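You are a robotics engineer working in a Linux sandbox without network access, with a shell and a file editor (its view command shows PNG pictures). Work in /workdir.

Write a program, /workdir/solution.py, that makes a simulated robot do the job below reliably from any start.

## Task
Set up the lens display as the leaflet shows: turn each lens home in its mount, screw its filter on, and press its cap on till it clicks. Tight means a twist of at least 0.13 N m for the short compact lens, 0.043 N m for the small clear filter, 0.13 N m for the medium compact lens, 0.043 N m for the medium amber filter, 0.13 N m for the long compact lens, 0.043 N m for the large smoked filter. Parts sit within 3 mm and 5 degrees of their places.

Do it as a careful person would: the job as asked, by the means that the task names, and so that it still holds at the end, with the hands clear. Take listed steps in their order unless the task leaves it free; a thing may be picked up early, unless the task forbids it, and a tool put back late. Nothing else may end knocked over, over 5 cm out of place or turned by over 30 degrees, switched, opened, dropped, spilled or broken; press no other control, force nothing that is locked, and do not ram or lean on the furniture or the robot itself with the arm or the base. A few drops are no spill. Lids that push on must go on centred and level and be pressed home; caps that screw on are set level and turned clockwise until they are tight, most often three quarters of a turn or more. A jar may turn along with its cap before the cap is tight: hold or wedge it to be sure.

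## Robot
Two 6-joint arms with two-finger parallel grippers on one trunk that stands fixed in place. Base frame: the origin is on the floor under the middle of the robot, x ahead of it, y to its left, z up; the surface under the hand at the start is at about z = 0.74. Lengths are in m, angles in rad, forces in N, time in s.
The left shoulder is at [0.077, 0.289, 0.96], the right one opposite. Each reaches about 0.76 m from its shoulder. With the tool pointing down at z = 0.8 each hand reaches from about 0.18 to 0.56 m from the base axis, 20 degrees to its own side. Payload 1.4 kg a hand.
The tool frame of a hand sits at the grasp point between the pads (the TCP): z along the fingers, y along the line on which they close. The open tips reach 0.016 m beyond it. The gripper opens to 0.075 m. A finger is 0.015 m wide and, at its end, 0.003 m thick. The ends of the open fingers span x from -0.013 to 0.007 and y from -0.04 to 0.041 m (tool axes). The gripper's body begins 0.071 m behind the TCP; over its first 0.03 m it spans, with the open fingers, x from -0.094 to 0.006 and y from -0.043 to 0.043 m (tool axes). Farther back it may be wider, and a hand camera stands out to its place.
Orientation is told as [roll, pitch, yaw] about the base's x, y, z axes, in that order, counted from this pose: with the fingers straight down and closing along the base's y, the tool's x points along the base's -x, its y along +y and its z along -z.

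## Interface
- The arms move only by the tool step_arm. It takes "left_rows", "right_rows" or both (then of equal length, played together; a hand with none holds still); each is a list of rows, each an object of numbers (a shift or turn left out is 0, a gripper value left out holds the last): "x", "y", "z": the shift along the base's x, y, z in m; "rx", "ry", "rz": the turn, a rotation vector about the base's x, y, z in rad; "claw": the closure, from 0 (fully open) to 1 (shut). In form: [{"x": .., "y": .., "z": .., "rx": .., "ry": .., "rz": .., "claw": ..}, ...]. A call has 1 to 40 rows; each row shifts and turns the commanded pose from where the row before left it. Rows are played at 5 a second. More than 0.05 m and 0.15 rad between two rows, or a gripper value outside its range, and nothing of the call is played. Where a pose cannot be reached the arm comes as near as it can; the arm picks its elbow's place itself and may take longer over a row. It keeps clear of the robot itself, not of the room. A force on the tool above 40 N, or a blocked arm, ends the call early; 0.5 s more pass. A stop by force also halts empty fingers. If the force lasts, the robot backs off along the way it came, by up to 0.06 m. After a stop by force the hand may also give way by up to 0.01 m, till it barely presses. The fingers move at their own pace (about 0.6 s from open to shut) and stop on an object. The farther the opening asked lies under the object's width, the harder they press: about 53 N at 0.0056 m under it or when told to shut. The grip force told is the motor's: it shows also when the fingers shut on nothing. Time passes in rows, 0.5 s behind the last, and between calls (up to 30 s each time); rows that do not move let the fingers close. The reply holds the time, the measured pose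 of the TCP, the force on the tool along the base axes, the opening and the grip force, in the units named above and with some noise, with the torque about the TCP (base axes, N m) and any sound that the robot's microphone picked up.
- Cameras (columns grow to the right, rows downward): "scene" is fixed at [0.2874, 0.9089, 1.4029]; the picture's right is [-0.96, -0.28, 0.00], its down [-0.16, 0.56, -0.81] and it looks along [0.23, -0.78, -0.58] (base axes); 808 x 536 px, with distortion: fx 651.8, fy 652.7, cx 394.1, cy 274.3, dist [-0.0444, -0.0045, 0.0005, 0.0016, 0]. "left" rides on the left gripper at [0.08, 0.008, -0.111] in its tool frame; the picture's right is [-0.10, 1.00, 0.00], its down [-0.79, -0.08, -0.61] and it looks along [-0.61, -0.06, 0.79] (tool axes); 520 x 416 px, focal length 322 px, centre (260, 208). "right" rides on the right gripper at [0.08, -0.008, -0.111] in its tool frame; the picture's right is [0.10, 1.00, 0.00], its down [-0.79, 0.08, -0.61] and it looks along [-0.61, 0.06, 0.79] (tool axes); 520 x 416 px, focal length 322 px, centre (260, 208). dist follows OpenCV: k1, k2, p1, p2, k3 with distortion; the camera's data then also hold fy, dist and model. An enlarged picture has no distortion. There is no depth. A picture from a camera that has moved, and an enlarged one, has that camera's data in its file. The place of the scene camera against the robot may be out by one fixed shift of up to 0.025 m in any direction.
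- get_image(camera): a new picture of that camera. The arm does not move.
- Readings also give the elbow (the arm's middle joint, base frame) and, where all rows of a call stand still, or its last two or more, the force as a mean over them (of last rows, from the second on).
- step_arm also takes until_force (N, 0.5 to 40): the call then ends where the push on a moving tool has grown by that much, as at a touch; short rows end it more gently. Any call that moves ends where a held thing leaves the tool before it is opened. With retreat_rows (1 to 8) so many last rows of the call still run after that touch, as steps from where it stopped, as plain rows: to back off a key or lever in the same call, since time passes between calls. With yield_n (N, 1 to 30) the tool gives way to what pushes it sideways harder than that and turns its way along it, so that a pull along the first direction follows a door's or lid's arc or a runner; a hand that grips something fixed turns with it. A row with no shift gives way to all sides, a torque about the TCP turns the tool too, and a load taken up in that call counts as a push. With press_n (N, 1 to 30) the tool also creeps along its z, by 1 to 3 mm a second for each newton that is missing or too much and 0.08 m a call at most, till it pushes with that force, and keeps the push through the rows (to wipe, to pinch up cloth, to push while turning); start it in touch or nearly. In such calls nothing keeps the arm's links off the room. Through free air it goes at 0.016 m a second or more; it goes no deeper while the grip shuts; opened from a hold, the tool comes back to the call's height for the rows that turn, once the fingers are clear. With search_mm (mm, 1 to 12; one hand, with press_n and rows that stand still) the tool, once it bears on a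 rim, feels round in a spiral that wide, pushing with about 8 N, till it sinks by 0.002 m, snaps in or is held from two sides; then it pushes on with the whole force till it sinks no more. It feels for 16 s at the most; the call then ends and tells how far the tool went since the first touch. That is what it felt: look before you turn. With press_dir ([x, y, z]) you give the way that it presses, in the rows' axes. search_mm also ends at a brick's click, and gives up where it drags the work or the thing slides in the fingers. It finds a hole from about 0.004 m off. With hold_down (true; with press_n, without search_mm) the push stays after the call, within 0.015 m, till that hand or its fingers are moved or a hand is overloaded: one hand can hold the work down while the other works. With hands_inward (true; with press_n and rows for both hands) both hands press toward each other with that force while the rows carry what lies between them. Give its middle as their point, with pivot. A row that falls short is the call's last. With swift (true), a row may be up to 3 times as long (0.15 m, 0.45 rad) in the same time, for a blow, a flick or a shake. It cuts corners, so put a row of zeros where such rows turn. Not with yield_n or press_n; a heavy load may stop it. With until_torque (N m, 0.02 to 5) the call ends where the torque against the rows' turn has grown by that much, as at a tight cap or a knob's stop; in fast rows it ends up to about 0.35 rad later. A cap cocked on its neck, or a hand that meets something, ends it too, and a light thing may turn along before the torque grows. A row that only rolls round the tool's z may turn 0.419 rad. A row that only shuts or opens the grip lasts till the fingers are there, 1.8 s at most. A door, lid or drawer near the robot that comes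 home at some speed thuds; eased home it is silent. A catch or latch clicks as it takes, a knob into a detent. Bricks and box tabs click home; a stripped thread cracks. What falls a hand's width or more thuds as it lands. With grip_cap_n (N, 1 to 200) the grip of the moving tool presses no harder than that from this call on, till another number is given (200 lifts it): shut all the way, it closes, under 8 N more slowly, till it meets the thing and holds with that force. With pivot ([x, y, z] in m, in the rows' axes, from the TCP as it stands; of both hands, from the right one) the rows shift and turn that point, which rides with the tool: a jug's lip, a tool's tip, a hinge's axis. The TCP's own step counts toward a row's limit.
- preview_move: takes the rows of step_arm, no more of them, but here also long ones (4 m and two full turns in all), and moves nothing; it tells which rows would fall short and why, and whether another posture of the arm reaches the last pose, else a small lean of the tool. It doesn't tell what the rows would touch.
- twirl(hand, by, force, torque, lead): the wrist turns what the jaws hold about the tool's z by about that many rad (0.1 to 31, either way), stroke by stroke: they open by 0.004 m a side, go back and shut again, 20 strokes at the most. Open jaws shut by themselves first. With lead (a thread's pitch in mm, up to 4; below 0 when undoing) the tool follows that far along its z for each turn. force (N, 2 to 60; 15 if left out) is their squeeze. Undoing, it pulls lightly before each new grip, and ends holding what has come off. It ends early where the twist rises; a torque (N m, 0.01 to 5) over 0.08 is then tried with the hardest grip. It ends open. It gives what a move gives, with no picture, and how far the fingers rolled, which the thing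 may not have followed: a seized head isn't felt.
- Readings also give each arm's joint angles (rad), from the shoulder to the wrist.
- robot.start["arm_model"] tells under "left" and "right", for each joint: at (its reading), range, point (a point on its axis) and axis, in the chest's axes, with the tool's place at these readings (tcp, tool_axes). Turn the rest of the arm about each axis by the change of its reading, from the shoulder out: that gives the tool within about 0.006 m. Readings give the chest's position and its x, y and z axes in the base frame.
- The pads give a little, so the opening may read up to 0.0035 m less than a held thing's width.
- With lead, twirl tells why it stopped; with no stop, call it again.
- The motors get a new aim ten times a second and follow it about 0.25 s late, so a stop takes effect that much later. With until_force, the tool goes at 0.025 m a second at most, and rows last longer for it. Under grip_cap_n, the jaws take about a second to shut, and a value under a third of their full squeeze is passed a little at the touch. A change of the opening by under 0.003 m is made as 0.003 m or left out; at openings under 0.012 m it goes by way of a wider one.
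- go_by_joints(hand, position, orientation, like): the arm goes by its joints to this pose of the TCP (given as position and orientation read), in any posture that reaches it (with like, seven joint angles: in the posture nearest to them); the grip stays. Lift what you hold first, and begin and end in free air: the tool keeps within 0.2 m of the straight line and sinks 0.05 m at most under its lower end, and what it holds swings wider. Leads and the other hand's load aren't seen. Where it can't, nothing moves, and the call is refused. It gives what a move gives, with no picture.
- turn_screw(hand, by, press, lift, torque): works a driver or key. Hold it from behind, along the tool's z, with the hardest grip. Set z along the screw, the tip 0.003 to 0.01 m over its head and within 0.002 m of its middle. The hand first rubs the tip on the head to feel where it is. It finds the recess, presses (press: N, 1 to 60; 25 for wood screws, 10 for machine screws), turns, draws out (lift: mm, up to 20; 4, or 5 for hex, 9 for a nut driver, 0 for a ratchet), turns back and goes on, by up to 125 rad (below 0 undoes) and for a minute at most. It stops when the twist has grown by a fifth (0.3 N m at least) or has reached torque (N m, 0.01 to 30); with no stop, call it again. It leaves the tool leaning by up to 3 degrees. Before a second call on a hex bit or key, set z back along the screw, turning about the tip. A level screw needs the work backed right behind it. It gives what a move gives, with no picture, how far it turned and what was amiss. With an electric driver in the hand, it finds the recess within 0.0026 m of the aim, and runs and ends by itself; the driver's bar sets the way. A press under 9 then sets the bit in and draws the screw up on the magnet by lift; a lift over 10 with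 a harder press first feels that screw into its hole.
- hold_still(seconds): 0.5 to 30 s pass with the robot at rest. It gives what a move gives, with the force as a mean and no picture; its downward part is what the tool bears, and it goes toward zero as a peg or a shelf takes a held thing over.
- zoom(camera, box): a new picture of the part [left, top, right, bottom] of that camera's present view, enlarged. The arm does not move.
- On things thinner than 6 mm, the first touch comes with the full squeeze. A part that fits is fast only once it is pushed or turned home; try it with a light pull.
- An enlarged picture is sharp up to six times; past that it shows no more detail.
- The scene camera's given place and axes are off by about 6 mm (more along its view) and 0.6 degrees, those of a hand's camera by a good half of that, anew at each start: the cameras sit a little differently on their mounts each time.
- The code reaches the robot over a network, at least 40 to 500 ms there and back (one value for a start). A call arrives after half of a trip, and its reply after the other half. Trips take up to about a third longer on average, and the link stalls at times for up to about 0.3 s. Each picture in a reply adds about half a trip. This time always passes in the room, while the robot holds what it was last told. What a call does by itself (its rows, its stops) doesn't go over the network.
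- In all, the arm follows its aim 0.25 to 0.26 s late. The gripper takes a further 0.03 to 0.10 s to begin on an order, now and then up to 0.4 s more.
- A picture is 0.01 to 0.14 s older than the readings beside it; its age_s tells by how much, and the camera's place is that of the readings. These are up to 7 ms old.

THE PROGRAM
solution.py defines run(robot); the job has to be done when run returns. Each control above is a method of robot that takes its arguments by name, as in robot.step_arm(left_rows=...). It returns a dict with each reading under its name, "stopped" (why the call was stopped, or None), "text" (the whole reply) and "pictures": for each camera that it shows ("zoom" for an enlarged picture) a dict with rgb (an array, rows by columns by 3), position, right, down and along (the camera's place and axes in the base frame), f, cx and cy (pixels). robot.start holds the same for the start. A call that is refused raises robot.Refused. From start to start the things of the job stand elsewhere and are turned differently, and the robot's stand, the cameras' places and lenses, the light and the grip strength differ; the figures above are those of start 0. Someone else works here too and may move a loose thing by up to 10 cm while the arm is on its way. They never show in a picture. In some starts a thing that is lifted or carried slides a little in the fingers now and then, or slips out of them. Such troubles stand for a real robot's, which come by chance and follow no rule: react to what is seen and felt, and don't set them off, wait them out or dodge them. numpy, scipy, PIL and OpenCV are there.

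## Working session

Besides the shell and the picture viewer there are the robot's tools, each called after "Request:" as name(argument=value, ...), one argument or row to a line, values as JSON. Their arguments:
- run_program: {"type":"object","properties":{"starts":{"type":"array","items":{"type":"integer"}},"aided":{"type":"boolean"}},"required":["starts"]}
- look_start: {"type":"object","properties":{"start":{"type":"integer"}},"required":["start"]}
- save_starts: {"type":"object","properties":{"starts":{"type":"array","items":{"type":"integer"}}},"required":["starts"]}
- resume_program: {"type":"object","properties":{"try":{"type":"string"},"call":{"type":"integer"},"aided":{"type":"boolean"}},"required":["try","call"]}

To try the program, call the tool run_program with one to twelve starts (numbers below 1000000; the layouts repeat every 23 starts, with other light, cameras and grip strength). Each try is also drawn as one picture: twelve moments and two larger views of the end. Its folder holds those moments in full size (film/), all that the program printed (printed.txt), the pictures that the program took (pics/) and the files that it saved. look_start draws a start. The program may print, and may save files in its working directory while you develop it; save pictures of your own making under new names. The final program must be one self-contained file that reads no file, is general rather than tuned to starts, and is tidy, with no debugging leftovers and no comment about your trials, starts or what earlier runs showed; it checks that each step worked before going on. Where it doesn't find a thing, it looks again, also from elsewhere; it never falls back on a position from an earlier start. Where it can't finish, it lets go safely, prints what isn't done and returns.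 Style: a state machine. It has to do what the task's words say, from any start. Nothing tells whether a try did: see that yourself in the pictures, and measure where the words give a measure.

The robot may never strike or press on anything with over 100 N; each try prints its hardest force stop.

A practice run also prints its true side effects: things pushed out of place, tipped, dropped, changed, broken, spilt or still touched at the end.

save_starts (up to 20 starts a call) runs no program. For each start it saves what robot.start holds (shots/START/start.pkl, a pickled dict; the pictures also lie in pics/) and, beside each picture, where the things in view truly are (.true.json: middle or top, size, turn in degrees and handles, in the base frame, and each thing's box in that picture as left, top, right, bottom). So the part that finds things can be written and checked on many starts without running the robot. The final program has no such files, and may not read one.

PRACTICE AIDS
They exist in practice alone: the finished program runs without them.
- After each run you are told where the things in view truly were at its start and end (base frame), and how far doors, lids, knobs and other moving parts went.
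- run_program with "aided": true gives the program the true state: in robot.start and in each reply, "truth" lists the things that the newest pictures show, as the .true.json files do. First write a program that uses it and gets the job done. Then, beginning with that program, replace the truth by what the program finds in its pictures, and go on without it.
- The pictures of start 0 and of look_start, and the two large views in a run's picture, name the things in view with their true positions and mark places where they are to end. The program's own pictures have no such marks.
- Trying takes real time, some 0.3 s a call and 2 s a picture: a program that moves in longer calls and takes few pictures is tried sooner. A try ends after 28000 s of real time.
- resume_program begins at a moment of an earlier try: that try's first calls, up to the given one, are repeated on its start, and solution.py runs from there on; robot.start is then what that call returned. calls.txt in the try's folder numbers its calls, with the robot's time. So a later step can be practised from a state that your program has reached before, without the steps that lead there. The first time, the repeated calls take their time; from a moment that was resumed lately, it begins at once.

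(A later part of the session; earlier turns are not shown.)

```bash
cd /workdir/src; cat p5_*.py p6_*.py
```

```text
# ---------------------------------------------------------------------------------------------------------------
# One arm: its corrected readings, its camera and its moves
# ---------------------------------------------------------------------------------------------------------------

class Trouble(Exception):
    """A step did not work; the message says how."""


OPEN = 0.075
STIFFNESS = np.array([80, 80, 80, 10, 10, 10.0])
BACKLASH = np.array([0.17, 0.55, 0.25, 0.3, 0.25, 0.3]) * DEG
MOST_LEAD = BACKLASH + 1.3 * DEG
LIFT = np.array([0, -1, 0.25, 0.75, 0, 0])
BODY = np.concatenate([
    np.stack(grid([-0.088, -0.044, 0], [-0.04, 0, 0.04], [-0.077, -0.098], [0.007]), 1),
    [[0.08, 0, -0.111, 0.022], [0.045, 0, -0.125, 0.014], [0.01, 0, -0.135, 0.014],
     [-0.044, 0, -0.125, 0.036], [-0.044, 0, -0.17, 0.04]]])


def eased(count):
    """Fractions of a move that starts and ends gently."""
    return 0.5 - 0.5 * np.cos(np.arange(1, count + 1) * math.pi / count)


def wrench(force=(0, 0, 0), torque=(0, 0, 0)):
    return np.concatenate([force, torque]).astype(float)


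def wrist_sag(q):
    return np.multiply.outer(0.02 * np.sin(q[..., 1:4].sum(-1)), np.eye(6)[3])


class Arm:
    """Joint angles `q` are as the motors read them; poses are corrected by the calibration."""

    def __init__(self, robot, hand):
        self.robot, self.hand = robot, hand
        self.offsets, self.shift = np.zeros(6), np.zeros(3)
        self.held = self.hold = self.sound = None
        self.note(robot.start)
        self.aim, self.load = self.q, wrench()
        picture = robot.start["pictures"][hand]
        self.mount = forward(hand, self.q).inverse() @ camera_of(picture)
        self.white, self.first_picture = white_of(picture["rgb"]), picture

    # Readings

    def note(self, reply):
        self.reply = reply
        roll, pitch, yaw = reply[self.hand + "_orientation"]
        axes = turn(UP, yaw) @ turn(Y, pitch) @ turn(X, roll) @ FINGERS_DOWN
        self.q = inverse(self.hand, Pose(reply[self.hand + "_position"], axes))
        self.gap, self.twist = reply[self.hand + "_finger_gap"], reply[self.hand + "_wrist_torque"][2]
        for line in reply["text"].splitlines():
            if line.startswith("heard:"):
                self.sound = line.split()[-1]

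    def pose_at(self, q):
        return forward(self.hand, q + self.offsets + wrist_sag(q)).shifted(self.shift)

    def joints(self, pose, reach=math.inf):
        q = inverse(self.hand, pose.shifted(-self.shift), reach)
        return q - self.offsets - wrist_sag(q)

    def within_reach(self, pose):
        return np.clip(self.joints(pose, FULL_REACH), JOINT_LOW, JOINT_HIGH)

    @property
    def pose(self):
        return self.pose_at(self.q)

    def heading_to(self, point):
        return math.atan2(*(point - SHOULDER[self.hand])[1::-1])

    # Pictures

    def view_of(self, picture, q, gap):
        tool = self.pose_at(q)
        return View(picture, tool @ self.mount, self.white, [tool @ s for s in Fingers(gap).screens(0.0012)])

    def outlook(self, q):
        """What the camera would have in view at these joint angles; only the geometry of it holds."""
        return self.view_of(self.first_picture, q, self.gap)

    def rest(self):
        """Waits till the joints have stopped creeping, for a picture is a little older than the readings."""
        for _ in range(5):
            before = self.pose
            self.note(self.robot.hold_still(seconds=0.5))
            if length(self.pose.p - before.p) < 0.0005:
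                return

    def picture(self, box=None):
        if box is None:
            return self.robot.get_image(camera=self.hand)["pictures"][self.hand]
        return self.robot.zoom(camera=self.hand, box=box)["pictures"]["zoom"]

    def look(self, points=None, margin=0.0):
        """A view, enlarged round the points if there are any."""
        self.rest()
        box = None if points is None else box_round(self.outlook(self.q), points, margin)
        return self.view_of(self.picture(box), self.q, self.gap)

    # Commands

    def sync(self):
        """Gives the aim as a whole pose, for the robot's sum of the rows drifts away from it."""
        pose = forward(self.hand, self.aim)
        angles = Rotation.from_matrix(pose.R @ FINGERS_DOWN).as_euler("xyz")
        self.note(self.robot.go_by_joints(hand=self.hand, position=pose.p.tolist(), orientation=angles.tolist(),
                                          like=self.reply[self.hand + "_joint angles"]))
        if self.reply["stopped"]:
            self.aim, self.load = self.q, wrench()

    def send(self, aims, gap=None, **options):
        """Plays joint aims as rows. Gives the reason if the robot stopped early."""
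        aims = np.array([self.aim, *aims])
        poses, rows = forward(self.hand, aims), []
        for step, swings in zip(poses[:-1].gap_to(poses[1:]), np.abs(np.diff(aims, axis=0))):
            count = int(max(length(step[:3]) / 0.049, length(step[3:]) / 0.149, swings.max() / 0.16)) + 1
            rows += [dict(zip(("x", "y", "z", "rx", "ry", "rz"), (step / count).tolist())) for _ in range(count)]
        if gap is not None:
            rows[0]["claw"] = float(np.clip(1 - gap / OPEN, 0, 1))
        for first in range(0, len(rows), 40):
            self.note(self.robot.step_arm(**{self.hand + "_rows": rows[first:first + 40]}, **options))
            if self.reply["stopped"]:
                self.aim, self.load = self.q, wrench()
                return self.reply["stopped"]
        self.aim = aims[-1]
        return None

    def give(self, q, load):
        """How far the soft joints must be led to exert this wrench."""
        return (jacobian(self.hand, q).swapaxes(-1, -2) @ load[..., None])[..., 0] / STIFFNESS

    def play(self, path, load=None, **options):
        """Follows joint angles, leading each joint by its backlash and by what the load needs."""
        load = wrench() if load is None else load
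        if self.held is not None and not self.held.seated:
            load = load + wrench(UP * self.held.weight)
        side = np.clip((self.aim - self.q - self.give(self.q, self.load)) / BACKLASH, -1, 1)
        ramp = np.minimum(np.arange(1, len(path) + 1) / min(3, len(path)), 1)[:, None]
        aims = path + self.give(path, self.load + (load - self.load) * ramp)
        for aim, step in zip(aims, np.diff([self.q, *path], axis=0)):
            side = np.clip(side + step / 0.002, -1, 1)
            aim += BACKLASH * side
        self.load = load
        return self.send(aims, **options)

    def follow(self, poses, load=None, **options):
        return self.play(self.within_reach(poses), load, **options)

    def line(self, goal, pace=0.015, load=None, **options):
        """A straight move of about `pace` metres a row."""
        start = self.pose
        step = start.gap_to(goal)
        count = int(max(length(step[:3]) / pace, length(step[3:]) / 0.07)) + 1
        return self.follow(start.moved(eased(count)[:, None] * step), load, **options)

    def nudge(self, goal, point):
        """One correction towards the goal that leaves alone the joints whose move would hardly matter."""
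        lead, steady = self.aim - self.q, self.give(self.q, self.load)
        error = (self.pose @ Pose(point)).gap_to(goal @ Pose(point))
        error[2] *= 0.7 if error[2] < -0.003 else 1
        weights = np.array([1, 1, 0.7, 0.05, 0.05, 0.02])
        damping = np.array([0.12, 0.08, 0.05, 0.015, 0.015, 0.02]) * (1 if length(error[:3]) < 0.0025 else 0.1)
        J = jacobian(self.hand, self.q)
        J[:3] += np.cross(J[3:].T, self.pose.R @ point).T
        J *= weights[:, None]
        step = np.linalg.solve(J.T @ J + np.diag(damping ** 2), J.T @ (error * weights))
        step *= np.abs(step) * length(J.T) > 0.00025
        way = np.sign(step)
        lead += way * np.clip(BACKLASH - way * (lead - steady), 0, 2 * BACKLASH)
        lead = np.clip(lead, steady - MOST_LEAD, steady + MOST_LEAD)
        count = int(length(error[:3]) / 0.004) + 1
        return self.send([self.q + lead + step * (k + 1) / count for k in range(count)])

    def settle(self, goal, across, height, point=np.zeros(3)):
        """Corrects till this point of the tool rests where the goal has it, within limits that widen if the joints
        keep sticking and slipping. Once there, the joints' lead is taken off, or they would creep on."""
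        resting = False
        for tries in range(30):
            error, slack = goal @ point - self.pose @ point, max(1, tries / 10) * (1.3 if resting else 1)
            there = length(error[:2]) < across * slack and abs(error[2]) < height * math.sqrt(slack)
            if there and (resting or tries > 14):
                return
            if self.press(self.load, rows=1) if there else self.nudge(goal, point):
                raise Trouble("the hand was stopped short of its place")
            resting = there
        if length(goal @ point - self.pose @ point) > 0.005:
            raise Trouble("the hand does not get to its place")

    def lower(self, goal, push):
        """Goes down to the goal and on till something bears the hand, and pushes on that."""
        self.line(goal, pace=0.003)
        for load in (wrench(), wrench(UP * -push)):
            for _ in range(6):
                height = self.pose.p[2]
                self.follow(goal.shifted(np.outer(height - goal.p[2] - np.array([0.0015, 0.003]), UP)), load)
                if height - self.pose.p[2] < 0.0012:
                    break

    def press(self, load, rows=2, at=None):
        """Exerts a wrench where the hand is, or at the given pose."""
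        q = self.q if at is None else self.joints(at)
        before, self.load = self.load, load
        return self.send([q + self.give(q, before + (load - before) * (k + 1) / rows) for k in range(rows)])

    def placing(self, target):
        """The tool pose, nearest to the present one, that gives the held part the target's place and axis."""
        now = self.pose @ self.hold
        return Pose(target.p, rot(swing(now.axis, target.axis)) @ now.R) @ self.hold.inverse()

    def set_gap(self, gap, squeeze=None):
        options = {} if squeeze is None else {"grip_cap_n": squeeze}
        self.send([self.aim], gap, **options)

    # Keeping clear

    def clearances(self, tools, gap, obstacles, carried=None):
        """Least distances of the fingers and of the rest of the hand from each obstacle."""
        thin = Fingers(gap).points() if carried is None else np.concatenate([Fingers(gap).points(), carried])
        fingers, body = tools @ thin, tools @ BODY[:, :3]
        return (np.stack([thing.distance(fingers).min(-1) for thing in obstacles], -1),
                np.stack([(thing.distance(body) - BODY[:, 3]).min(-1) for thing in obstacles], -1))

    def travel(self, goal, obstacles, gap=None):
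        """Goes to a pose by the joints, in as flat an arch as clears the obstacles."""
        end = self.within_reach(goal)
        s = np.linspace(0, 1, 41)[:, None]
        arch = np.sin(np.minimum(np.minimum(s, 1 - s) / 0.35, 1) * math.pi / 2)
        lifts = np.array([0, 0.05, 0.1, 0.16, 0.24, 0.34, 0.46, 0.6])
        paths = self.q + s * (end - self.q) + lifts[:, None, None] * arch * LIFT
        paths[..., 3] = np.minimum(paths[..., 3], max(JOINT_HIGH[3] - 0.05, self.q[3], end[3]))
        tools = self.pose_at(paths)
        carried = None if self.held is None else self.hold @ self.held.hull()
        clear = np.minimum(*self.clearances(tools, max(self.gap, gap or 0), obstacles, carried))
        from_start, from_end = (length(tools.p[0] - tools.p[0, k])[:, None] for k in (0, -1))
        wanted = np.minimum(0.035, np.minimum(clear[0, 0] + 0.25 * from_start, clear[0, -1] + 0.25 * from_end))
        best = (np.maximum(wanted - 0.003 - clear, 0).max((1, 2)) + 0.01 * lifts).argmin()
        steps = tools[best, :-1].gap_to(tools[best, 1:])
        time = np.cumsum([0, *np.maximum(length(steps[:, :3]) / 0.028, length(steps[:, 3:]) / 0.085)])
        moments = eased(int(time[-1]) + 2) * time[-1]
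        if self.play(np.stack([np.interp(moments, time, q) for q in paths[best].T], 1), gap=gap):
            raise Trouble(f"the {self.hand} arm was stopped on its way ({self.reply['stopped']})")
        self.sync()


def box_round(view, points, margin):
    """A box of the picture's shape round the pixels of the points, with a margin in metres."""
    uv = view.project(points)
    low, high = uv.min(0), uv.max(0)
    size = high - low + 2 * margin * view.scale(points.mean(0))
    size = view.size * np.clip((size / view.size).max(), 1 / 6, 1)
    corner = np.clip((low + high - size) / 2, 0, view.size - size)
    return [int(round(value)) for value in (*corner, *(corner + size))]


def calibrate_camera(arm, pictures):
    """Finds where the camera sits, from pictures of the open fingers."""
    fingers = Fingers(OPEN)
    views = [View(picture, arm.mount, arm.white) for picture in pictures]
    guesses = [slide(view, fingers, Pose(arm.mount.axis * depth), 0.008)[1]
               for view in views for depth in (-0.008, 0, 0.008)]
    spread = (0.005, 0.005, 0.005, 0.002, 0.002, 0.002)
    fit = max((fit_pose(views, fingers, guess, (0.002, 0.001, 0.0006), spread, prior=Pose()) for guess in guesses),
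              key=Fit.count)
    if fit.share() < 0.5:
        raise Trouble(f"the {arm.hand} camera does not show the fingers")
    arm.mount = fit.pose.inverse() @ arm.mount


def calibrate_joints(arms, rail, sights):
    """Finds the offsets of the arms' readings, and the rail's place, from sights of the rail in many postures.

    A sight is an arm, its joint readings, the rail's pose in its tool frame and that pose's covariance.
    """
    spread = np.array([*np.array([0.8, 0.6, 0.6, 2, 1.3, 2.2]) * DEG, 0.01, 0.01, 0.01, 0.005, 0.005, 0.005])
    mounts, guess = [arm.mount for arm in arms], rail.pose
    weights = [np.linalg.cholesky(np.linalg.inv(covariance)).T for *_, covariance in sights]

    def errors(x):
        rail.pose = Pose([guess.p[0] + x[-3], guess.p[1] + x[-2], TABLE], turn(UP, x[-1]) @ guess.R)
        parts = []
        for arm, mount, own in zip(arms, mounts, x[:-3].reshape(-1, 12)):
            arm.offsets, arm.shift, arm.mount = own[:6], own[6:9], Pose(R=rot(own[9:])) @ mount
            parts.append(own / spread)
            mine = [(sight, weight) for sight, weight in zip(sights, weights) if sight[0] is arm]
            for (_, q, seen, _), weight in mine:
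                tool = arm.pose_at(q)
                parts.append(weight @ (tool @ Pose(R=rot(own[9:])) @ seen).gap_to(rail.pose))
                parts.append((tool.p - forward(arm.hand, q).p) / (0.008 * math.sqrt(len(mine))))
        return np.concatenate(parts)

    errors(least_squares(errors, np.zeros(12 * len(arms) + 3), loss="soft_l1", f_scale=2, x_scale=0.01).x)


# ---------------------------------------------------------------------------------------------------------------
# Choosing the arm, the grasp and the way
# ---------------------------------------------------------------------------------------------------------------

HEADINGS = np.arange(36) * 10 * DEG
BACK_OFF, HOVER = 0.045, 0.05
DETOUR = 1.0
STROKE_STEP = 5 * DEG


def upright(pose):
    return pose.axis[2] > math.cos(30 * DEG)


def squared(pose):
    """The pose of a round part without its turn about its own axis, and level if it nearly is."""
    return pointing(pose.p, UP if pose.axis[2] > math.cos(7 * DEG) else pose.axis)


def opening(part):
    return min(2 * part.radius + 0.02, OPEN)


def strain(arm, tools, gap, things, least_bend=0.3):
    """How awkward each tool pose is for the arm: 0 is easy, infinite will not do."""
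    q = arm.joints(tools)
    room = np.minimum(q - JOINT_LOW, JOINT_HIGH - q)
    cost = (lack(room[..., [0, 1, 3, 4]].min(-1), 0.05, 0.3) + lack(room[..., 5], 0.08, 0.4)
            + 1.5 * lack(room[..., 2], least_bend, 0.8) + 0.1 * q[..., 5] ** 2 + 0.2 * (q[..., 4] - math.pi / 2) ** 2)
    usable, obstacles = np.isfinite(cost), [*ROOM, *things]
    fingers, body = arm.clearances(tools[usable], gap, obstacles)
    cost[usable] += sum(thing.penalty(*distances) for thing, *distances in zip(obstacles, fingers.T, body.T))
    return cost


def handling(arm, part, tools, things):
    """The strain of taking or releasing the part with these tool poses, with the ways there and away."""
    cost = strain(arm, tools, opening(part), things)
    usable = np.isfinite(cost)
    for way in (tools[usable].axis * -BACK_OFF, UP * HOVER):
        cost[usable] += 0.3 * strain(arm, tools[usable].shifted(way), opening(part), things, least_bend=0.15)
    return cost


class Grips:
    """Ways to hold a part: pairs of lean and depth, each at any heading."""

    def __init__(self, part, leans, depths, cost):
        self.part, (leans, depths) = part, grid(leans * DEG, depths)
        self.poses = part.grip(HEADINGS, leans[:, None], depths[:, None])
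        self.leans, self.depths, self.cost = leans, depths, cost(leans, depths)

    def costs(self, arm, places, things, wanted=True):
        """The cost for each place of the part, each grip and each heading; only for the wanted grips."""
        wanted = np.broadcast_to(wanted, self.leans.shape)
        tools = Pose(places.p[..., None, None, :], places.R[..., None, None, :, :]) @ self.poses[wanted]
        cost = np.full(places.p.shape[:-1] + self.poses.p.shape[:-1], np.inf)
        if wanted.any():
            cost[..., wanted, :] = handling(arm, self.part, tools, things)
        return cost


def grips_from_above(part):
    if isinstance(part, Disc):
        return Grips(part, np.arange(0, 46, 5), [part.bite], lambda lean, depth: 1.5 * lean ** 2)
    return Grips(part, np.arange(0, 67, 4), [part.bite, 0.009, 0.008],
                 lambda lean, depth: lean ** 2 + 100 * (part.bite - depth) + (depth < 0.009))


def grips_from_aside(lens):
    return Grips(lens, np.arange(-140, 141, 10), lens.height * np.array([0.3, 0.5, 0.7]),
                 lambda lean, depth: 20 * (depth / lens.height - 0.5) ** 2)


class Move:
    """Take the part with this arm and grip and put it in this place on the table; with no place, on its seat."""

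    def __init__(self, cost, arm, grip, place):
        self.cost, self.arm, self.grip, self.place = cost, arm, grip, place


def resting(part, spots, axes):
    """Poses of the part on the table, with its middle over each of the spots and its axis each of these ways."""
    poses = [pointing((spot + axis * part.height / 2) * [1, 1, 0] + UP * part.resting_height(axis), axis)
             for spot in spots for axis in axes]
    return Pose([pose.p for pose in poses], [pose.R for pose in poses])


def apart_from(things, part):
    """The things, without the part and what it is to sit on."""
    stack = [part]
    while isinstance(stack[-1].base, Part):
        stack.append(stack[-1].base)
    return [thing for thing in things if thing not in stack]


def plan_move(arms, part, spots, things, failures):
    """The first move of the easiest way to the seat: straight there, by way of a standing place on the table,
    or, for a lens that points the wrong way, by way of a lying place too. None if there is no way.

    Grasps near the tool poses in `failures` are shunned.
    """
    pose, things = squared(part.pose), [thing for thing in things if thing is not part]
    pose = pose.shifted(UP * max(part.resting_height(pose.axis) - pose.p[2], 0))
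    last = grips_from_above(part)
    first = last if upright(pose) or isinstance(part, Disc) else grips_from_aside(part)
    gaps = [(pose @ first.poses).gap_to(failure) for failure in failures]
    shunned = sum((length(gap[..., :3]) < 0.05) & (length(gap[..., 3:]) < 12 * DEG) for gap in gaps)
    take = {arm: first.costs(arm, pose, things) + first.cost[:, None] + shunned for arm in arms}
    usable = {arm: np.isfinite(take[arm].min(-1)) for arm in arms}
    takers = [arm for arm in arms if usable[arm].any()]
    seat = {arm: last.costs(arm, part.seat(), apart_from(things, part), last.leans < 46 * DEG).min(-1) + last.cost
            for arm in arms}
    moves = []

    def consider(arm, onward, places=None):
        cost = take[arm].min(-1) + onward
        if np.isfinite(cost.min()):
            place, grip = np.unravel_index(cost.argmin(), cost.shape)
            moves.append(Move(cost.min(), arm, first.poses[grip, take[arm][grip].argmin()],
                              None if places is None else places[place]))

    def putting(arm, grips, places, wanted):
        return grips.costs(arm, places, things, wanted).min(-1) + grips.cost + length(places.p - pose.p)[:, None]

    for arm in takers if first is last else ():
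        consider(arm, seat[arm][None])
    if not takers or not len(spots) or any(move.cost < 2 * DETOUR for move in moves):
        return min(moves, key=lambda move: move.cost, default=None)

    standing = resting(part, spots, [UP])
    from_standing = DETOUR + length(standing.p - part.seat().p) + np.min(
        [(putting(arm, last, standing, np.isfinite(seat[arm])) + seat[arm]).min(-1) for arm in arms], 0)
    for arm in takers:
        consider(arm, putting(arm, first, standing, usable[arm]) + from_standing[:, None], standing)

    for arm in takers if first is not last and not any(move.cost < 6 * DETOUR for move in moves) else ():
        handy = spots[np.argsort(np.abs(length(spots - SHOULDER[arm.hand]) - 0.48) + 0.2 * length(spots - pose.p))[:4]]
        lying, raising = resting(part, handy, spokes(8)), np.abs(first.leans) < 61 * DEG
        raised = (putting(arm, first, standing, raising) + from_standing[:, None]).min(0)
        at_lying = putting(arm, first, lying, usable[arm] | raising)
        consider(arm, at_lying + (at_lying + raised).min(-1, keepdims=True) + DETOUR, lying)
    return min(moves, key=lambda move: move.cost, default=None)


def plan_stroke(arms, part, things):
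    """The arm and its grips, from start to end, for a long and easy clockwise stroke on the seated part."""
    strokes = []
    for arm, lean in itertools.product(arms, np.arange(0, 46, 5) * DEG):
        headings = arm.heading_to(part.pose.p) + np.arange(22, -23, -1) * STROKE_STEP
        grips = part.grip(headings, lean, part.bite)
        cost = strain(arm, Pose(part.pose.p) @ grips, opening(part), apart_from(things, part), least_bend=0.35)
        for start in range(len(headings) - 1):
            total = np.maximum.accumulate(cost[start:])[1:] + 1.5 / (headings[start] - headings[start + 1:])
            strokes.append((total.min() + 1.5 * lean ** 2, arm, grips[start:start + total.argmin() + 2]))
    cost, arm, grips = min(strokes, key=lambda stroke: stroke[0])
    if not np.isfinite(cost):
        raise Trouble("no arm can turn it where it sits")
    return arm, grips


def far_out(part):
    return min(length((part.middle - shoulder)[:2]) for shoulder in SHOULDER.values()) > 0.6


def plan_roll(arm, lens, things):
    """The pose of the shut fingers on top of a lying lens, and the level way that rolls it: towards the arm if it
    lies far out, else away from what it lies against."""
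    things = [thing for thing in things if thing is not lens]

    def gain(way):
        if far_out(lens):
            return way @ (SHOULDER[arm.hand] - lens.middle)
        points = lens.pose @ lens.hull() + way * 0.02
        return min(thing.distance(points).min() for thing in (Stand, *things) if not isinstance(thing, Clutter))

    way = max(np.outer([1, -1], unit(np.cross(lens.pose.axis, UP))), key=gain)
    over, along, heading, lean, roll = grid(np.array([30, 20, 10, 0]) * DEG, [-0.012, 0, 0.012], [-0.2, 0, 0.2],
                                            np.arange(0, 91, 5) * DEG, np.array([-90, 0, 90]) * DEG)
    tips = (lens.middle + np.outer(along, lens.pose.axis)
            + (lens.radius + 0.003) * (np.outer(np.cos(over), UP) - np.outer(np.sin(over), way)))
    R = tool_axes(arm.heading_to(lens.middle) + heading, lean) @ turn(UP, roll)
    tools = Pose(tips - R @ UP * Fingers.TIP, R)
    cost = strain(arm, tools, 0, things) - 3 * over + 20 * np.abs(along) + lean
    if not np.isfinite(cost.min()):
        raise Trouble("it lies out of reach")
    best = cost.argmin()
    return tools[best], way * lens.radius * (over[best] + math.sin(over[best]) + 0.5)


def vantage(arm, point, things, distance, lean=0.1, sideways=0.0):
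    """A tool pose, near the wished one, from which the hand's camera shows the point clear of the fingers."""
    far, leans, turns = grid(distance + np.array([-0.03, 0, 0.03, 0.06, 0.1, 0.15, 0.22]), np.arange(-0.4, 0.95, 0.1),
                             sideways + np.arange(-0.6, 0.61, 0.2))
    R = tool_axes(arm.heading_to(point) + turns, leans)
    tools = Pose(point - R @ [-0.37, 0, 0.93] * far[:, None] - R @ arm.mount.p, R)
    cost = (strain(arm, tools, OPEN, things, least_bend=0.35) + lack(tools.p[:, 2], TABLE + 0.11, TABLE + 0.12)
            + 4 * np.abs(far - distance) + np.abs(leans - lean) + 0.6 * np.abs(turns - sideways))
    return tools[cost.argmin()] if np.isfinite(cost.min()) else None
```

```bash
cd /workdir/src; sed -n 1,360p p7_*.py
```

```text
# ---------------------------------------------------------------------------------------------------------------
# The job, as a state machine
# ---------------------------------------------------------------------------------------------------------------

LOOKOUTS = {"left": ((0.3, 0.05), (-0.5, 0.05), (-0.65, 0.5), (-0.1, 0.5), (0.45, 0.5)),
            "right": ((-0.2, 0.0), (0.3, 0.0), (0.0, 0.35), (0.6, 0.35))}
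SWEEPS = {"left": np.linspace(-0.7, 1.15, 6), "right": np.linspace(0.75, -0.7, 5)}
RAIL_VIEWS = ((0.28, -0.2, 0.9), (0.3, 0.4, 0.0), (0.33, 0.1, 0.4), (0.28, -0.2, -0.9))
FINGER_BOX = [110, 110, 410, 350]
FINE = (0.003, 0.002, 0.001, 0.0007)
SETBACKS, WELL_SEATED = 10, 0.72
TURNING_GRIP, CARRYING_GRIP = 20, 32
FIRM_TWIST = 0.22
HELD_FORCES, FINGERTIP_FORCES, SNAPS = (7, 10, 13), (10, 14, 18, 22), ("snap", "click")
SEEK = np.array([[0, 0, 0], [0, 0, 0], [-1, 0, 0], [1, 0, 0], [0, 0, 0], [0, 1, 0], [0, -1, 0], [-1.6, 0, 0]]) * 0.0016


def lookout(hand, heading, lean):
    return Pose(SHOULDER[hand] + turn(UP, heading) @ [0.24, 0, 0.02], tool_axes(heading, lean))


def levelled(pose):
    return Pose([*pose.p[:2], TABLE], turn(UP, math.atan2(pose.R[1, 0], pose.R[0, 0])))


def merit(fit):
    return fit.share() ** 2 * math.sqrt(fit.count())


def between_pads(hold):
    """The pose of a part in the tool's frame once the pads have centred and squared it."""
    pivot = hold @ (UP * -(hold.p @ hold.axis))
    hold = hold.turned(swing(hold.axis, unit(hold.axis * [1, 0, 1])), about=pivot)
    return Pose(hold.p * [1, 0, 1], hold.R)


def rail_sights(rail, pictures):
    """What `calibrate_joints` needs, from those of the pictures that show all three mounts."""
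    for arm, q, picture in pictures:
        view = arm.view_of(picture, q, OPEN)
        found = find_rail(view, rail)
        if found and found[1] == rail.colours:
            fit = fit_pose([view], rail, found[0].pose, FINE[1:], (0.05, 0.05, 0.05, 0.2, 0.2, 0.2))
            if min(fit.count(colour) for colour in rail.colours) > 20:
                covariance = 4 * np.linalg.inv(fit.information + np.eye(6)) + np.diag(np.repeat([0.001, 0.003], 3) ** 2)
                yield arm, q, arm.pose_at(q).inverse() @ fit.pose, covariance


class Job:
    """Each state is a method that does one step, checks it, and gives the next state."""

    def __init__(self, robot):
        self.robot = robot
        self.arms = [Arm(robot, hand) for hand in SIDE]
        self.rail, self.parts = make_things()
        self.waiting = list(self.parts)
        self.arm = self.part = self.move = self.clutter = None
        self.pictures, self.failures = [], []
        self.setbacks = self.moves = self.tries = 0
        self.display_lost = self.stuck = False

    def run(self):
        state = self.survey
        while state:
            try:
                state = state()
            except (Trouble, self.robot.Refused) as trouble:
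                print(f"{self.part.name if self.part else 'looking round'}: {trouble}")
                self.setbacks += 1
                state = self.recover if self.setbacks < SETBACKS + 5 else None
        undone = [part.name for part in self.parts if not part.done]
        print("Not done: " + ", ".join(undone) if undone else "The lens display is set up.")

    # What is known

    def placed(self):
        """The parts whose places are known, brought up to date."""
        for part in self.parts:
            if part.seated and isinstance(part, Disc):
                part.pose = part.seat()
        if self.arm and self.arm.held and not self.arm.held.seated:
            self.arm.held.pose = self.arm.pose @ self.arm.hold
        return [part for part in self.parts if part.pose is not None]

    def things(self):
        """All that the hand has to keep clear of."""
        known = [thing for thing in (self.rail, *self.placed()) if thing.pose is not None and thing is not self.arm.held]
        return [*known, self.clutter] if self.clutter else known

    def free(self):
        """The spots of bare table that nothing has come to since."""
        spots = self.clutter.spots
        return spots[np.all([thing.distance(spots + UP * 0.01) > 0.055 for thing in self.things()], 0)]

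    def seat_shape(self):
        """The thing that shows where the part's seat is: its lens once that is mounted, else the rail."""
        return self.part.lens() if self.part.lens().seated else self.rail

    def covers(self, shape):
        """The things that may hide the shape's edges."""
        others = [part for part in self.placed()
                  if part is not shape and not (isinstance(shape, Lens) and part in shape.riders())]
        if isinstance(shape, Lens) and shape.lifted:
            others.append(Bore(self.rail.mount(shape.colour)))
        return others

    def survey_views(self):
        return [arm.view_of(picture, q, OPEN) for arm, q, picture in self.pictures]

    # Moving and looking

    def use(self, arm):
        """Makes this arm the working one, with the other out of its way."""
        if arm is not self.arm:
            self.arm, = (other for other in self.arms if other is not arm)
            self.park()
            self.arm = arm

    def nearest_arm(self, point):
        return min(self.arms, key=lambda arm: length(point - SHOULDER[arm.hand]))

    def park(self):
        self.go(lookout(self.arm.hand, -0.85 * SIDE[self.arm.hand], 0), OPEN)

    def go(self, tool, gap=None):
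        self.arm.travel(tool, [*ROOM, *self.things()], gap)

    def view_from_afar(self, point, distance, lean=0.1, sideways=0.0):
        """Goes where the camera shows the point; tells whether the arm can."""
        tool = vantage(self.arm, point, self.things(), distance, lean, sideways)
        if tool is not None:
            self.go(tool, None if self.arm.held else OPEN)
        return tool is not None

    def keep_picture(self):
        """Takes a picture that is put to use once the arm is calibrated."""
        self.arm.rest()
        self.pictures.append((self.arm, self.arm.q, self.arm.picture()))

    def scene_view(self):
        self.park()
        height, width = self.robot.start["pictures"]["scene"]["rgb"].shape[:2]
        picture = self.robot.zoom(camera="scene", box=[0, 0, width, height])["pictures"]["zoom"]
        return View(picture, camera_of(picture), white_of(picture["rgb"]))

    def views_all_round(self):
        for arm in sorted(self.arms, key=lambda arm: arm is not self.arm):
            self.use(arm)
            for lean, headings in ((-0.2, SWEEPS[arm.hand]), (0.4, SWEEPS[arm.hand][::-1])):
                for heading in headings:
                    self.go(lookout(arm.hand, heading, lean), OPEN)
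                    yield arm.look()
        yield self.scene_view()

    def search(self, views, wanted):
        """Gives the wanted parts the poses at which the views show them best, and the others of them none."""
        for part in wanted:
            part.pose = None
        for kind in (Lens, Disc):
            sought, others, found = [part for part in wanted if isinstance(part, kind)], self.placed(), []
            for view in views if sought else ():
                if kind is Lens:
                    fits = [(lens, match_lens(view, lens, pixel, others))
                            for lens in sought for pixel in band_pixels(view, lens, self.rail, others)]
                    found += [(lens, fit) for lens, fit in fits if lens.matches(fit)]
                else:
                    loose = [part for part in self.parts if isinstance(part, Disc) and part not in others]
                    found += [(disc, fit) for disc, fit in find_discs(view, loose, others) if disc in sought
                              and min(length(fit.pose.p - self.rail.mount(c).p) for c in self.rail.colours) > 0.025]
            for part, fit in sorted(found, key=lambda item: -merit(item[1])):
                if part.pose is None and all(other.distance(fit.pose.p) > 0.005 for other in self.placed()):
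                    part.pose = fit.pose

    def look_over(self, place):
        """Looks for the part round this place, from two sides; tells whether it is there."""
        place = np.minimum(place, [np.inf, np.inf, TABLE + 0.04])
        self.use(self.nearest_arm(place))
        for wish in ((0.22, 0.1, 0.0), (0.3, 0.2, 0.6)):
            if self.view_from_afar(place, *wish):
                self.search([self.arm.look(place + spokes(8) * 0.13)], [self.part])
                if self.part.pose is not None:
                    return True
        return False

    def match(self, view, shape, guess, reach, spread, tilts=(np.zeros(3),)):
        """The best fit of the shape within about `reach` of the guess, which may also be tilted in these ways."""
        others, ray = self.covers(shape), unit(guess.p - view.camera.p)
        depths = (0, -0.008, 0.008, -0.016, 0.016)[:1 if reach < 0.01 else 3 if len(tilts) > 1 else 5]
        starts = [slide(view, shape, guess.shifted(ray * depth).turned(tilt), reach, others)[1]
                  for depth in depths for tilt in tilts]
        return max((fit_pose([view], shape, start, FINE, spread, others, guess) for start in starts),
                   key=lambda fit: fit.strength)

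    def sight(self, part, reach):
        """Looks at a loose part from close by and corrects its pose; tells whether it is there."""
        view = self.arm.look(part.pose @ part.hull(), reach + 0.006)
        guess = squared(part.pose)
        tilt = 0.02 if isinstance(part, Disc) and guess.axis[2] == 1 else 0.15
        fit = self.match(view, part, guess, reach, np.array([0.012, 0.012, 0.012, tilt, tilt, 0.15]))
        if part.matches(fit):
            part.pose = fit.pose
        return part.matches(fit)

    def view_seat(self, margin):
        """An enlarged view of the lens that the part belongs on, or of its bare mount."""
        lens = self.part.lens()
        points = (lens.pose if lens.seated else lens.seat()) @ (lens.hull() * [1.2, 1.2, 1])
        if not lens.seated:
            points = points[points[:, 2] < TABLE + 0.03]
        return self.arm.look(np.concatenate([points, self.part.seat() @ (SPOKES * self.part.radius)]), margin)

    def match_seat(self, view, reach):
        shape, give = self.seat_shape(), 0.008 if reach > 0.01 else 0.002
        return self.match(view, shape, shape.pose, reach, np.array([give, give, give, 0.01, 0.01, 0.02]))

    def sight_seat(self, reach, least=0.0):
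        """Corrects the place of the display from a close look at the part's seat; tells whether that is there."""
        shape, lens = self.seat_shape(), self.part.lens()
        fit = self.match_seat(self.view_seat(reach + 0.004), reach)
        if not shape.matches(fit) or fit.share() < least:
            return False
        near = shape.pose.inverse() @ (lens.pose.p if lens.seated else self.rail.mount(lens.colour).p)
        shift = fit.pose @ near - shape.pose @ near
        for thing in (self.rail, *(part for part in self.parts if part.seated)):
            thing.pose = thing.pose.shifted(shift)
        return True

    def close_in(self, goal):
        """Goes to goal(), a pose near the seat, and looks again till a look hardly changes where the seat is."""
        for _ in range(4):
            before = self.part.seat().p
            self.arm.line(goal(), pace=0.008)
            if not (self.sight_seat(0.004) or self.sight_seat(0.025)):
                raise Trouble("its seat does not show from close by")
            if length(self.part.seat().p - before) < 0.004:
                return

    def sight_held(self):
        """Corrects the pose of the part in the hand, which may have slid or swivelled on the pads."""
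        arm, part = self.arm, self.part
        self.check_hold()
        axes = np.kron(np.eye(2), arm.pose.R)
        for reach, give, swivels in ((0.005, 0.002, (0, -3, 3)), (0.028, 0.015, (0, -4, 4, -12, 12, -24, 24))):
            guess = arm.pose @ arm.hold
            view = arm.look(guess @ part.hull(), reach + 0.003)
            spread = axes @ np.diag(np.square([give, 0.0005, give, 0.01, 20 * give, 0.01])) @ axes.T
            fit = self.match(view, part, guess, reach, spread, np.outer(swivels, arm.pose.R[:, 1]) * DEG)
            if part.matches(fit):
                arm.hold = arm.pose.inverse() @ fit.pose
                return True
        return False

    def sits(self):
        """Whether the part shows on its seat: a lens true in its mount, a disc in the outline of its lens."""
        part, shares = self.part, []
        if isinstance(part, Lens):
            return self.sight_seat(0.02, WELL_SEATED)
        if not self.sight_seat(0.02):
            return False
        view = self.view_seat(0.008)
        for part.seated, part.pose in ((False, None), (True, part.seat())):
            shares.append(self.match_seat(view, 0.003).share())
        return shares[1] > shares[0]

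    # Holding a part

    def gripped(self):
        """How much wider than the part the thing between the fingers is."""
        return self.arm.gap - 2 * self.part.radius

    def holds(self):
        return -0.0045 < self.gripped() < 0.003

    def check_hold(self):
        if not self.holds():
            raise Trouble("it is not in the fingers")

    def release(self):
        arm = self.arm
        arm.press(wrench(), rows=1)
        arm.set_gap(opening(self.part))
        arm.held, self.part.lifted = None, False
        arm.line(arm.pose.shifted(arm.pose.axis * -BACK_OFF + UP * 0.01))

    def putting(self, tools):
        return handling(self.arm, self.part, tools, apart_from(self.things(), self.part))

    def can_put(self, place):
        """Whether the hand, turned as little as may be, can put the held part in this place."""
        return np.isfinite(self.putting(self.arm.placing(place)[None])[0])

    def tool_at(self, place):
        """The easiest tool pose that puts the held part in this place."""
        tools = place @ Pose(R=turn(UP, HEADINGS)) @ self.arm.hold.inverse()
        cost = self.putting(tools)
        if not np.isfinite(cost.min()):
            raise Trouble("the way it sits in the hand, it can't be put there")
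        return tools[cost.argmin()]

    def beside(self, tool, shifts, room):
        """The pose shifted by these lengths away from the camera, where the arm and the held part have the room."""
        arm, things, shifts = self.arm, self.things(), np.array(shifts)
        tools = tool.shifted(np.outer(shifts, unit((tool.R @ -arm.mount.p) * [1, 1, 0])))
        clear = arm.clearances(tools, arm.gap, things, arm.hold @ arm.held.hull())[0].min(-1)
        cost = strain(arm, tools, arm.gap, things)
        return tools[(shifts == 0) | (cost < cost[shifts == 0] + 0.6) & (clear > room)]

    def hover(self):
        """Carries the part above its seat and, if there is room, beyond it, so that it shows clear of the seat."""
        self.go(self.beside(self.tool_at(self.part.seat()).shifted(UP * HOVER), (0.035, 0.02, 0), 0.015)[0])

    def over_seat(self, offset):
        """The tool pose that has the held part this far off its seat, or one beside it that shows the seat better."""
        arm, part, shape = self.arm, self.part, self.seat_shape()
        tools = self.beside(arm.placing(part.seat()).shifted(offset), np.array([0, 1, -1, 2, -2, 3, -3]) * 0.008, 0.006)
        others, counts = self.covers(shape), []
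        for tool in tools:
            view, part.pose = arm.outlook(arm.joints(tool)), tool @ arm.hold
            seen = [edges.seen_in(view, shape.pose, others)[0] for edges in shape.edges(shape.pose.inverse() @ view.camera.p)]
            counts.append((length((shape.pose @ np.concatenate(seen) - part.seat().p)[:, :2]) < 0.04).sum())
        return tools[np.argmax(np.array(counts) >= 0.7 * max(counts))]

    # Working on a seated part

    def approach(self):
        """Brings the open fingers round the seated part; gives the grips for a stroke on it."""
        part = self.part
        arm, grips = plan_stroke(self.arms, part, self.things())
        self.use(arm)
        tool = Pose(part.pose.p) @ grips[0]
        self.go(tool.shifted(tool.axis * -BACK_OFF), opening(part))
        if not self.sight_seat(0.02, 0.6):
            raise Trouble("it is not to be seen on its seat")
        self.close_in(lambda: (Pose(part.pose.p) @ grips[0]).shifted(UP * 0.006))
        return grips

    def regrip(self, grip):
        """Closes the fingers on the seated part; gives by how much they had to be raised to get it alone."""
        arm, part, raised = self.arm, self.part, 0
        for _ in range(4):
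            arm.settle((Pose(part.pose.p) @ grip).shifted(UP * raised), 0.0018, 0.001)
            arm.set_gap(0, TURNING_GRIP)
            if -0.003 < self.gripped() < 0.0008:
                return raised
            raised += 0.0015 * np.sign(self.gripped())
            arm.set_gap(opening(part))
        raise Trouble("the fingers do not get a hold of it on its seat")

    def stroke(self, grips):
        """Turns the part through the grips; gives how many it passed and whether it met a firm stop.

        Where the twist rises the hand goes on by two grips: only at a firm stop does the twist last.
        """
        arm, push = self.arm, wrench(UP * -3.5)
        path, last, passed, firm = Pose(self.part.pose.p) @ grips, len(grips.p) - 1, 0, False
        arm.press(push)
        while passed < last and not firm:
            arm.follow(path[passed + 1:], push, until_torque=self.part.twist)
```

```bash
cd /workdir/src; sed -n 361,720p p7_*.py
```

```text
            passed = max(passed, length(path.gap_to(arm.pose)[:, 3:]).argmin())
            if passed < last:
                arm.follow(path[passed + 1:passed + 3], push)
                passed = min(passed + 2, last)
            firm = arm.twist > FIRM_TWIST
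        return passed, firm

    def shift_grip(self, grips):
        """Opens the fingers and takes them round the part through the grips."""
        self.arm.press(wrench(), rows=1)
        self.arm.set_gap(opening(self.part))
        self.arm.follow((Pose(self.part.pose.p) @ grips[(len(grips.p) - 1) % 2::2]).shifted(UP * 0.001))

    def press_cap(self, forces):
        """Presses harder step by step till the cap is heard to snap in, and once more to be sure that it is home."""
        arm, place = self.arm, self.arm.pose
        for force in forces:
            snapped = arm.sound in SNAPS
            if arm.press(wrench(UP * -force), at=place) or snapped:
                break
        arm.press(wrench(), rows=2)

    # States: getting to know the table

    def survey(self):
        for arm in self.arms:
            arm.sync()
        self.pictures = []
        for arm in self.arms:
            self.use(arm)
            fingers = []
            for heading, lean in LOOKOUTS[arm.hand]:
                self.go(lookout(arm.hand, heading, lean), OPEN)
                self.keep_picture()
                if lean < 0.1:
                    fingers.append(arm.picture(FINGER_BOX))
            arm.white = np.median([white_of(picture["rgb"]) for owner, _, picture in self.pictures if owner is arm], 0)
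            calibrate_camera(arm, fingers)
        return self.calibrate

    def calibrate(self):
        rail = self.rail
        found = [find_rail(view, rail) for view in self.survey_views()]
        found = [item for item in found if item] or [find_rail(self.scene_view(), rail)]
        if found[0] is None:
            raise Trouble("the rail is not to be seen")
        fit, rail.colours = max(found, key=lambda item: item[0].count())
        rail.pose = levelled(fit.pose)
        for arm in reversed(self.arms):
            self.use(arm)
            for wish in RAIL_VIEWS:
                if self.view_from_afar(rail.pose.p, *wish):
                    self.keep_picture()
        calibrate_joints(self.arms, rail, list(rail_sights(rail, self.pictures)))
        views = self.survey_views()
        self.clutter = Clutter(views)
        self.search(views, self.parts)
        return self.next_part

    def find_display(self):
        """Looks for the rail, which is not where it was, and moves what is known of it and its lenses there."""
        rail = self.rail
        self.use(self.nearest_arm(rail.pose.p))
        nearby = (self.arm.look() for wish in RAIL_VIEWS if self.view_from_afar(rail.pose.p, *wish))
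        for view in itertools.chain(nearby, self.views_all_round()):
            found = find_rail(view, Rail())
            if found:
                rail.pose, rail.colours = levelled(found[0].pose), found[1]
                for lens in self.parts[:3]:
                    if lens.seated:
                        lens.pose = lens.seat()
                break
        self.display_lost = False
        return self.find

    # States: fetching a part

    def next_part(self):
        while self.waiting:
            self.part, self.failures, self.stuck = self.waiting.pop(0), [], False
            self.setbacks = self.moves = self.tries = 0
            if isinstance(self.part, Lens):
                return self.find
            if self.part.base.done:
                return self.find if self.part.pose is None else self.plan
        self.part = None
        return self.finish

    def find(self):
        part = self.part
        if part.pose is not None and self.look_over(part.middle):
            return self.plan
        for view in self.views_all_round():
            self.search([view], [part])
            if part.pose is not None and self.look_over(part.middle):
                return self.plan
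        self.setbacks += 1
        raise Trouble("it is not to be seen")

    def plan(self):
        part = self.part
        self.moves += 1
        if self.moves > 30:
            self.setbacks = max(self.setbacks, SETBACKS)
            raise Trouble("it gets no nearer to its seat")
        self.move = plan_move(self.arms, part, self.free(), self.things(), self.failures)
        lying = isinstance(part, Lens) and abs(part.pose.axis[2]) < 0.3
        if lying and not self.stuck and (self.move is None or far_out(part) and self.move.cost > 9):
            return self.roll
        if self.move is None:
            part.pose, place = None, part.middle
            self.look_over(place)
            raise Trouble("no arm can take it where it is")
        return self.pick

    def roll(self):
        """Rolls a lens that can't be gripped where it lies a little way, under the fingertips."""
        lens = self.part
        self.use(self.nearest_arm(lens.middle))
        arm = self.arm
        tool, _ = plan_roll(arm, lens, self.things())
        above = tool.shifted(tool.axis * -0.02 + UP * 0.03)
        self.go(above, 0.05)
        if not self.sight(lens, 0.025):
            return self.find
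        tool, way = plan_roll(arm, lens, self.things())
        arm.set_gap(0.004)
        arm.line(tool.shifted(UP * 0.012))
        arm.settle(tool.shifted(UP * 0.008), 0.003, 0.005)
        arm.lower(tool, 2.5)
        arm.line(arm.pose.shifted(way), pace=0.003, load=arm.load)
        arm.line(arm.pose.shifted(UP * 0.04), pace=0.008)
        start, lens.pose = lens.middle, lens.pose.shifted(way / 2)
        self.go(above, 0.05)
        if not self.sight(lens, 0.025):
            return self.find
        self.stuck = (lens.middle - start) @ unit(way) < 0.006
        return self.plan

    def pick(self):
        self.use(self.move.arm)
        arm, part, planned = self.arm, self.part, squared(self.part.pose)
        tool = planned @ self.move.grip
        self.go(tool.shifted(tool.axis * -BACK_OFF), opening(part))
        if not self.sight(part, 0.025):
            return self.find

        def grasp():
            return Pose(part.pose.p, rot(swing(planned.axis, squared(part.pose).axis)) @ planned.R) @ self.move.grip

        change, tool = tool.gap_to(grasp()), grasp()
        if length(change[:3]) > 0.02 or length(change[3:]) > 10 * DEG or any(arm.within_reach(tool) != arm.joints(tool)):
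            return self.plan
        arm.line(tool.shifted(tool.axis * -0.035))
        arm.settle(tool.shifted(tool.axis * -0.035), 0.003, 0.005)
        arm.line(tool.shifted(UP * 0.003), pace=0.008)
        seen = self.sight(part, 0.006) or self.sight(part, 0.02)
        if not seen and isinstance(part, Disc):  # The fingers may hide too much of a lens: then the first look stands.
            raise Trouble("it is not between the fingers")
        arm.settle(grasp(), *((0.0015, 0.0008) if isinstance(part, Disc) else (0.002, 0.002)))
        arm.set_gap(0, CARRYING_GRIP)
        self.check_hold()
        arm.held, arm.hold = part, between_pads(arm.pose.inverse() @ grasp() @ self.move.grip.inverse())
        part.lifted, part.turned = True, 0
        arm.line(arm.pose.shifted(UP * HOVER), pace=0.008)
        self.check_hold()
        return self.insert if self.move.place is None else self.carry

    def carry(self):
        self.go(self.tool_at(self.move.place).shifted(UP * HOVER))
        self.sight_held()
        return self.set_down if self.can_put(self.move.place) else self.put_aside

    def set_down(self):
        arm, part, place = self.arm, self.part, self.move.place
        arm.line(arm.placing(place).shifted(UP * 0.012))
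        arm.lower(arm.placing(place).shifted(UP * 0.003), 2)
        self.check_hold()
        part.pose = pointing((arm.pose @ arm.hold).p, place.axis)
        self.release()
        if self.setbacks >= SETBACKS:
            return self.next_part
        return self.find_display if self.display_lost else self.plan

    # States: fitting a part

    def insert(self):
        """Lowers the part into its seat. After a miss it aims a little to one side, then to another."""
        arm, part = self.arm, self.part
        self.hover()
        if not self.sight_held():
            raise Trouble("it is not to be seen in the hand")
        if (arm.hold.inverse() @ Fingers(arm.gap).points())[:, 2].min() < 0.0005 - part.height:
            raise Trouble("it sits too deep between the fingers")
        if not self.can_put(part.seat()):
            self.hover()
        aside = turn(UP, math.atan2(*(arm.pose.R @ -arm.mount.p)[1::-1])) @ SEEK[self.tries % len(SEEK)]
        foot, rim = UP * -part.height, aside + UP * (part.slack + part.entry)
        arm.line(self.over_seat(rim + UP * 0.028))
        self.check_hold()
        if not self.sight_seat(0.025):
            self.display_lost = True
            raise Trouble("its seat is not to be seen")
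        self.tries += 1
        self.close_in(lambda: self.over_seat(rim + UP * 0.009))
        tool = arm.placing(part.seat())
        arm.line(tool.shifted(rim + UP * 0.003), pace=0.003)
        arm.settle(tool.shifted(rim + UP * 0.002), 0.0007, 0.0015, arm.hold @ foot)
        arm.sound = None
        arm.lower(tool.shifted(aside + UP * part.slack), 4)
        self.check_hold()
        miss = arm.pose @ arm.hold @ foot - part.seat() @ foot - UP * part.slack
        if arm.sound not in SNAPS and not (-0.0045 < miss[2] < part.proud and length(miss[:2]) < 0.0035):
            return self.withdraw
        part.pose, part.seated = part.seat(), True
        if isinstance(part, Cap):
            return self.press_on
        self.release()
        return self.tighten

    def withdraw(self):
        self.arm.line(self.arm.pose.shifted(UP * 0.025), pace=0.005)
        if self.tries % 4 == 0:
            raise Trouble("it does not go into its seat")
        return self.insert

    def tighten(self):
        """Turns the part, stroke by stroke, to a firm stop that a short second stroke bears out."""
        part, grips = self.part, self.approach()
        limit, was_firm = part.turned + part.most_turn, False
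        while part.turned < limit:
            grips = grips.shifted(UP * self.regrip(grips[0]))
            passed, firm = self.stroke(grips[:5] if was_firm else grips)
            part.turned += max(passed - 4 * firm, 0) * STROKE_STEP
            if firm and was_firm:
                if part.turned < part.least_turn:
                    raise Trouble("it sticks before it is home")
                part.done = True
                self.release()
                return self.next_part
            was_firm = firm
            self.shift_grip(grips[passed::-1])
        self.setbacks, part.turned = self.setbacks + 1, 0
        raise Trouble("it does not come tight")

    def press_on(self):
        """Presses the cap on while it is still held."""
        self.press_cap(HELD_FORCES)
        self.release()
        self.part.done = self.arm.sound in SNAPS
        return self.next_part if self.part.done else self.inspect

    def centre(self):
        """Sets a loose cap true on its filter by shutting the fingers on both together, from two sides."""
        grips = self.approach()[:19].shifted(UP * -self.part.rise)
        self.arm.sound = None
        self.regrip(grips[0])
        self.shift_grip(grips)
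        self.regrip(grips[-1])
        self.release()
        return self.push_home

    def push_home(self):
        """Presses on the middle of the cap with the fingertips."""
        arm, cap = self.arm, self.part
        tool = Pose(cap.pose.p - arm.pose.R @ [0.004, 0, Fingers.TIP], arm.pose.R)
        arm.set_gap(0.014)
        arm.line(tool.shifted(UP * 0.012))
        arm.settle(tool.shifted(UP * 0.009), 0.002, 0.002)
        arm.lower(tool.shifted(UP * 0.003), 4)
        if arm.pose.p[2] > tool.p[2] - 0.005:
            self.press_cap(FINGERTIP_FORCES)
        arm.line(arm.pose.shifted(UP * 0.03), pace=0.008)
        if arm.sound not in SNAPS:
            raise Trouble("it does not click")
        cap.done = True
        return self.next_part

    # States: getting out of trouble, and the end

    def recover(self):
        arm, part = self.arm, self.part
        if part is None:
            return self.survey if self.waiting and self.setbacks < 3 else None
        self.failures.append(arm.pose)
        self.stuck = False
        if arm.held and not part.seated and self.holds():
            arm.line(arm.pose.shifted(UP * 0.03))
            return self.put_aside if self.setbacks < SETBACKS + 2 else self.let_go
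        self.placed()
        self.release()
        if self.setbacks >= SETBACKS:
            return self.next_part
        near_seat = self.tries > 0 if part.pose is None else length(part.pose.p - part.seat().p) < 0.07
        return self.inspect if near_seat else self.find

    def put_aside(self):
        """Takes the held part to an easy place nearby, going by the planned grip if the one seen allows none."""
        arm, part, spots = self.arm, self.part, self.free()
        if not len(spots):
            return self.let_go
        axes = [UP, *spokes(8)] if isinstance(part, Lens) else [UP]
        places = resting(part, spots[np.argsort(length(spots - arm.pose.p))[:24]], axes)
        for arm.hold in (arm.hold, self.move.grip.inverse()):
            tools = places[:, None] @ Pose(R=turn(UP, HEADINGS)) @ arm.hold.inverse()
            cost = handling(arm, part, tools, self.things())
            cost += (3 * length(places.p - arm.pose.p) - 3 * DETOUR * places.axis[:, 2])[:, None]
            if np.isfinite(cost.min()):
                place, heading = np.unravel_index(cost.argmin(), cost.shape)
                self.move.place = places[place]
                self.go(tools[place, heading].shifted(UP * HOVER))
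                return self.set_down
        return self.let_go

    def let_go(self):
        """Lowers the held part onto whatever is under it and opens the fingers."""
        arm, height = self.arm, math.inf
        while height - arm.pose.p[2] > 0.015:
            height = arm.pose.p[2]
            arm.lower(arm.pose, 2)
        self.placed()
        self.release()
        return self.next_part if self.setbacks >= SETBACKS else self.find

    def inspect(self):
        """Looks whether the part is on its seat, rests awry on it, or is gone.

        One that will not turn or click is now and then taken off to be put on anew, unless it has begun to engage.
        """
        part, anew = self.part, self.setbacks % 3 == 2
        self.use(self.nearest_arm(part.seat().p))
        part.pose, part.seated = part.seat(), True
        there = self.view_from_afar(part.pose.p - UP * 0.02, 0.2, 0.35) and self.sits()
        if (there or not anew) if part.turned else (there and not anew):
            return self.centre if isinstance(part, Cap) else self.tighten
        part.seated = False
        return self.plan if not part.turned and (there or self.sight(part, 0.02)) else self.find

    def finish(self):
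        self.park()
        return None


def run(robot):
    Job(robot).run()
```

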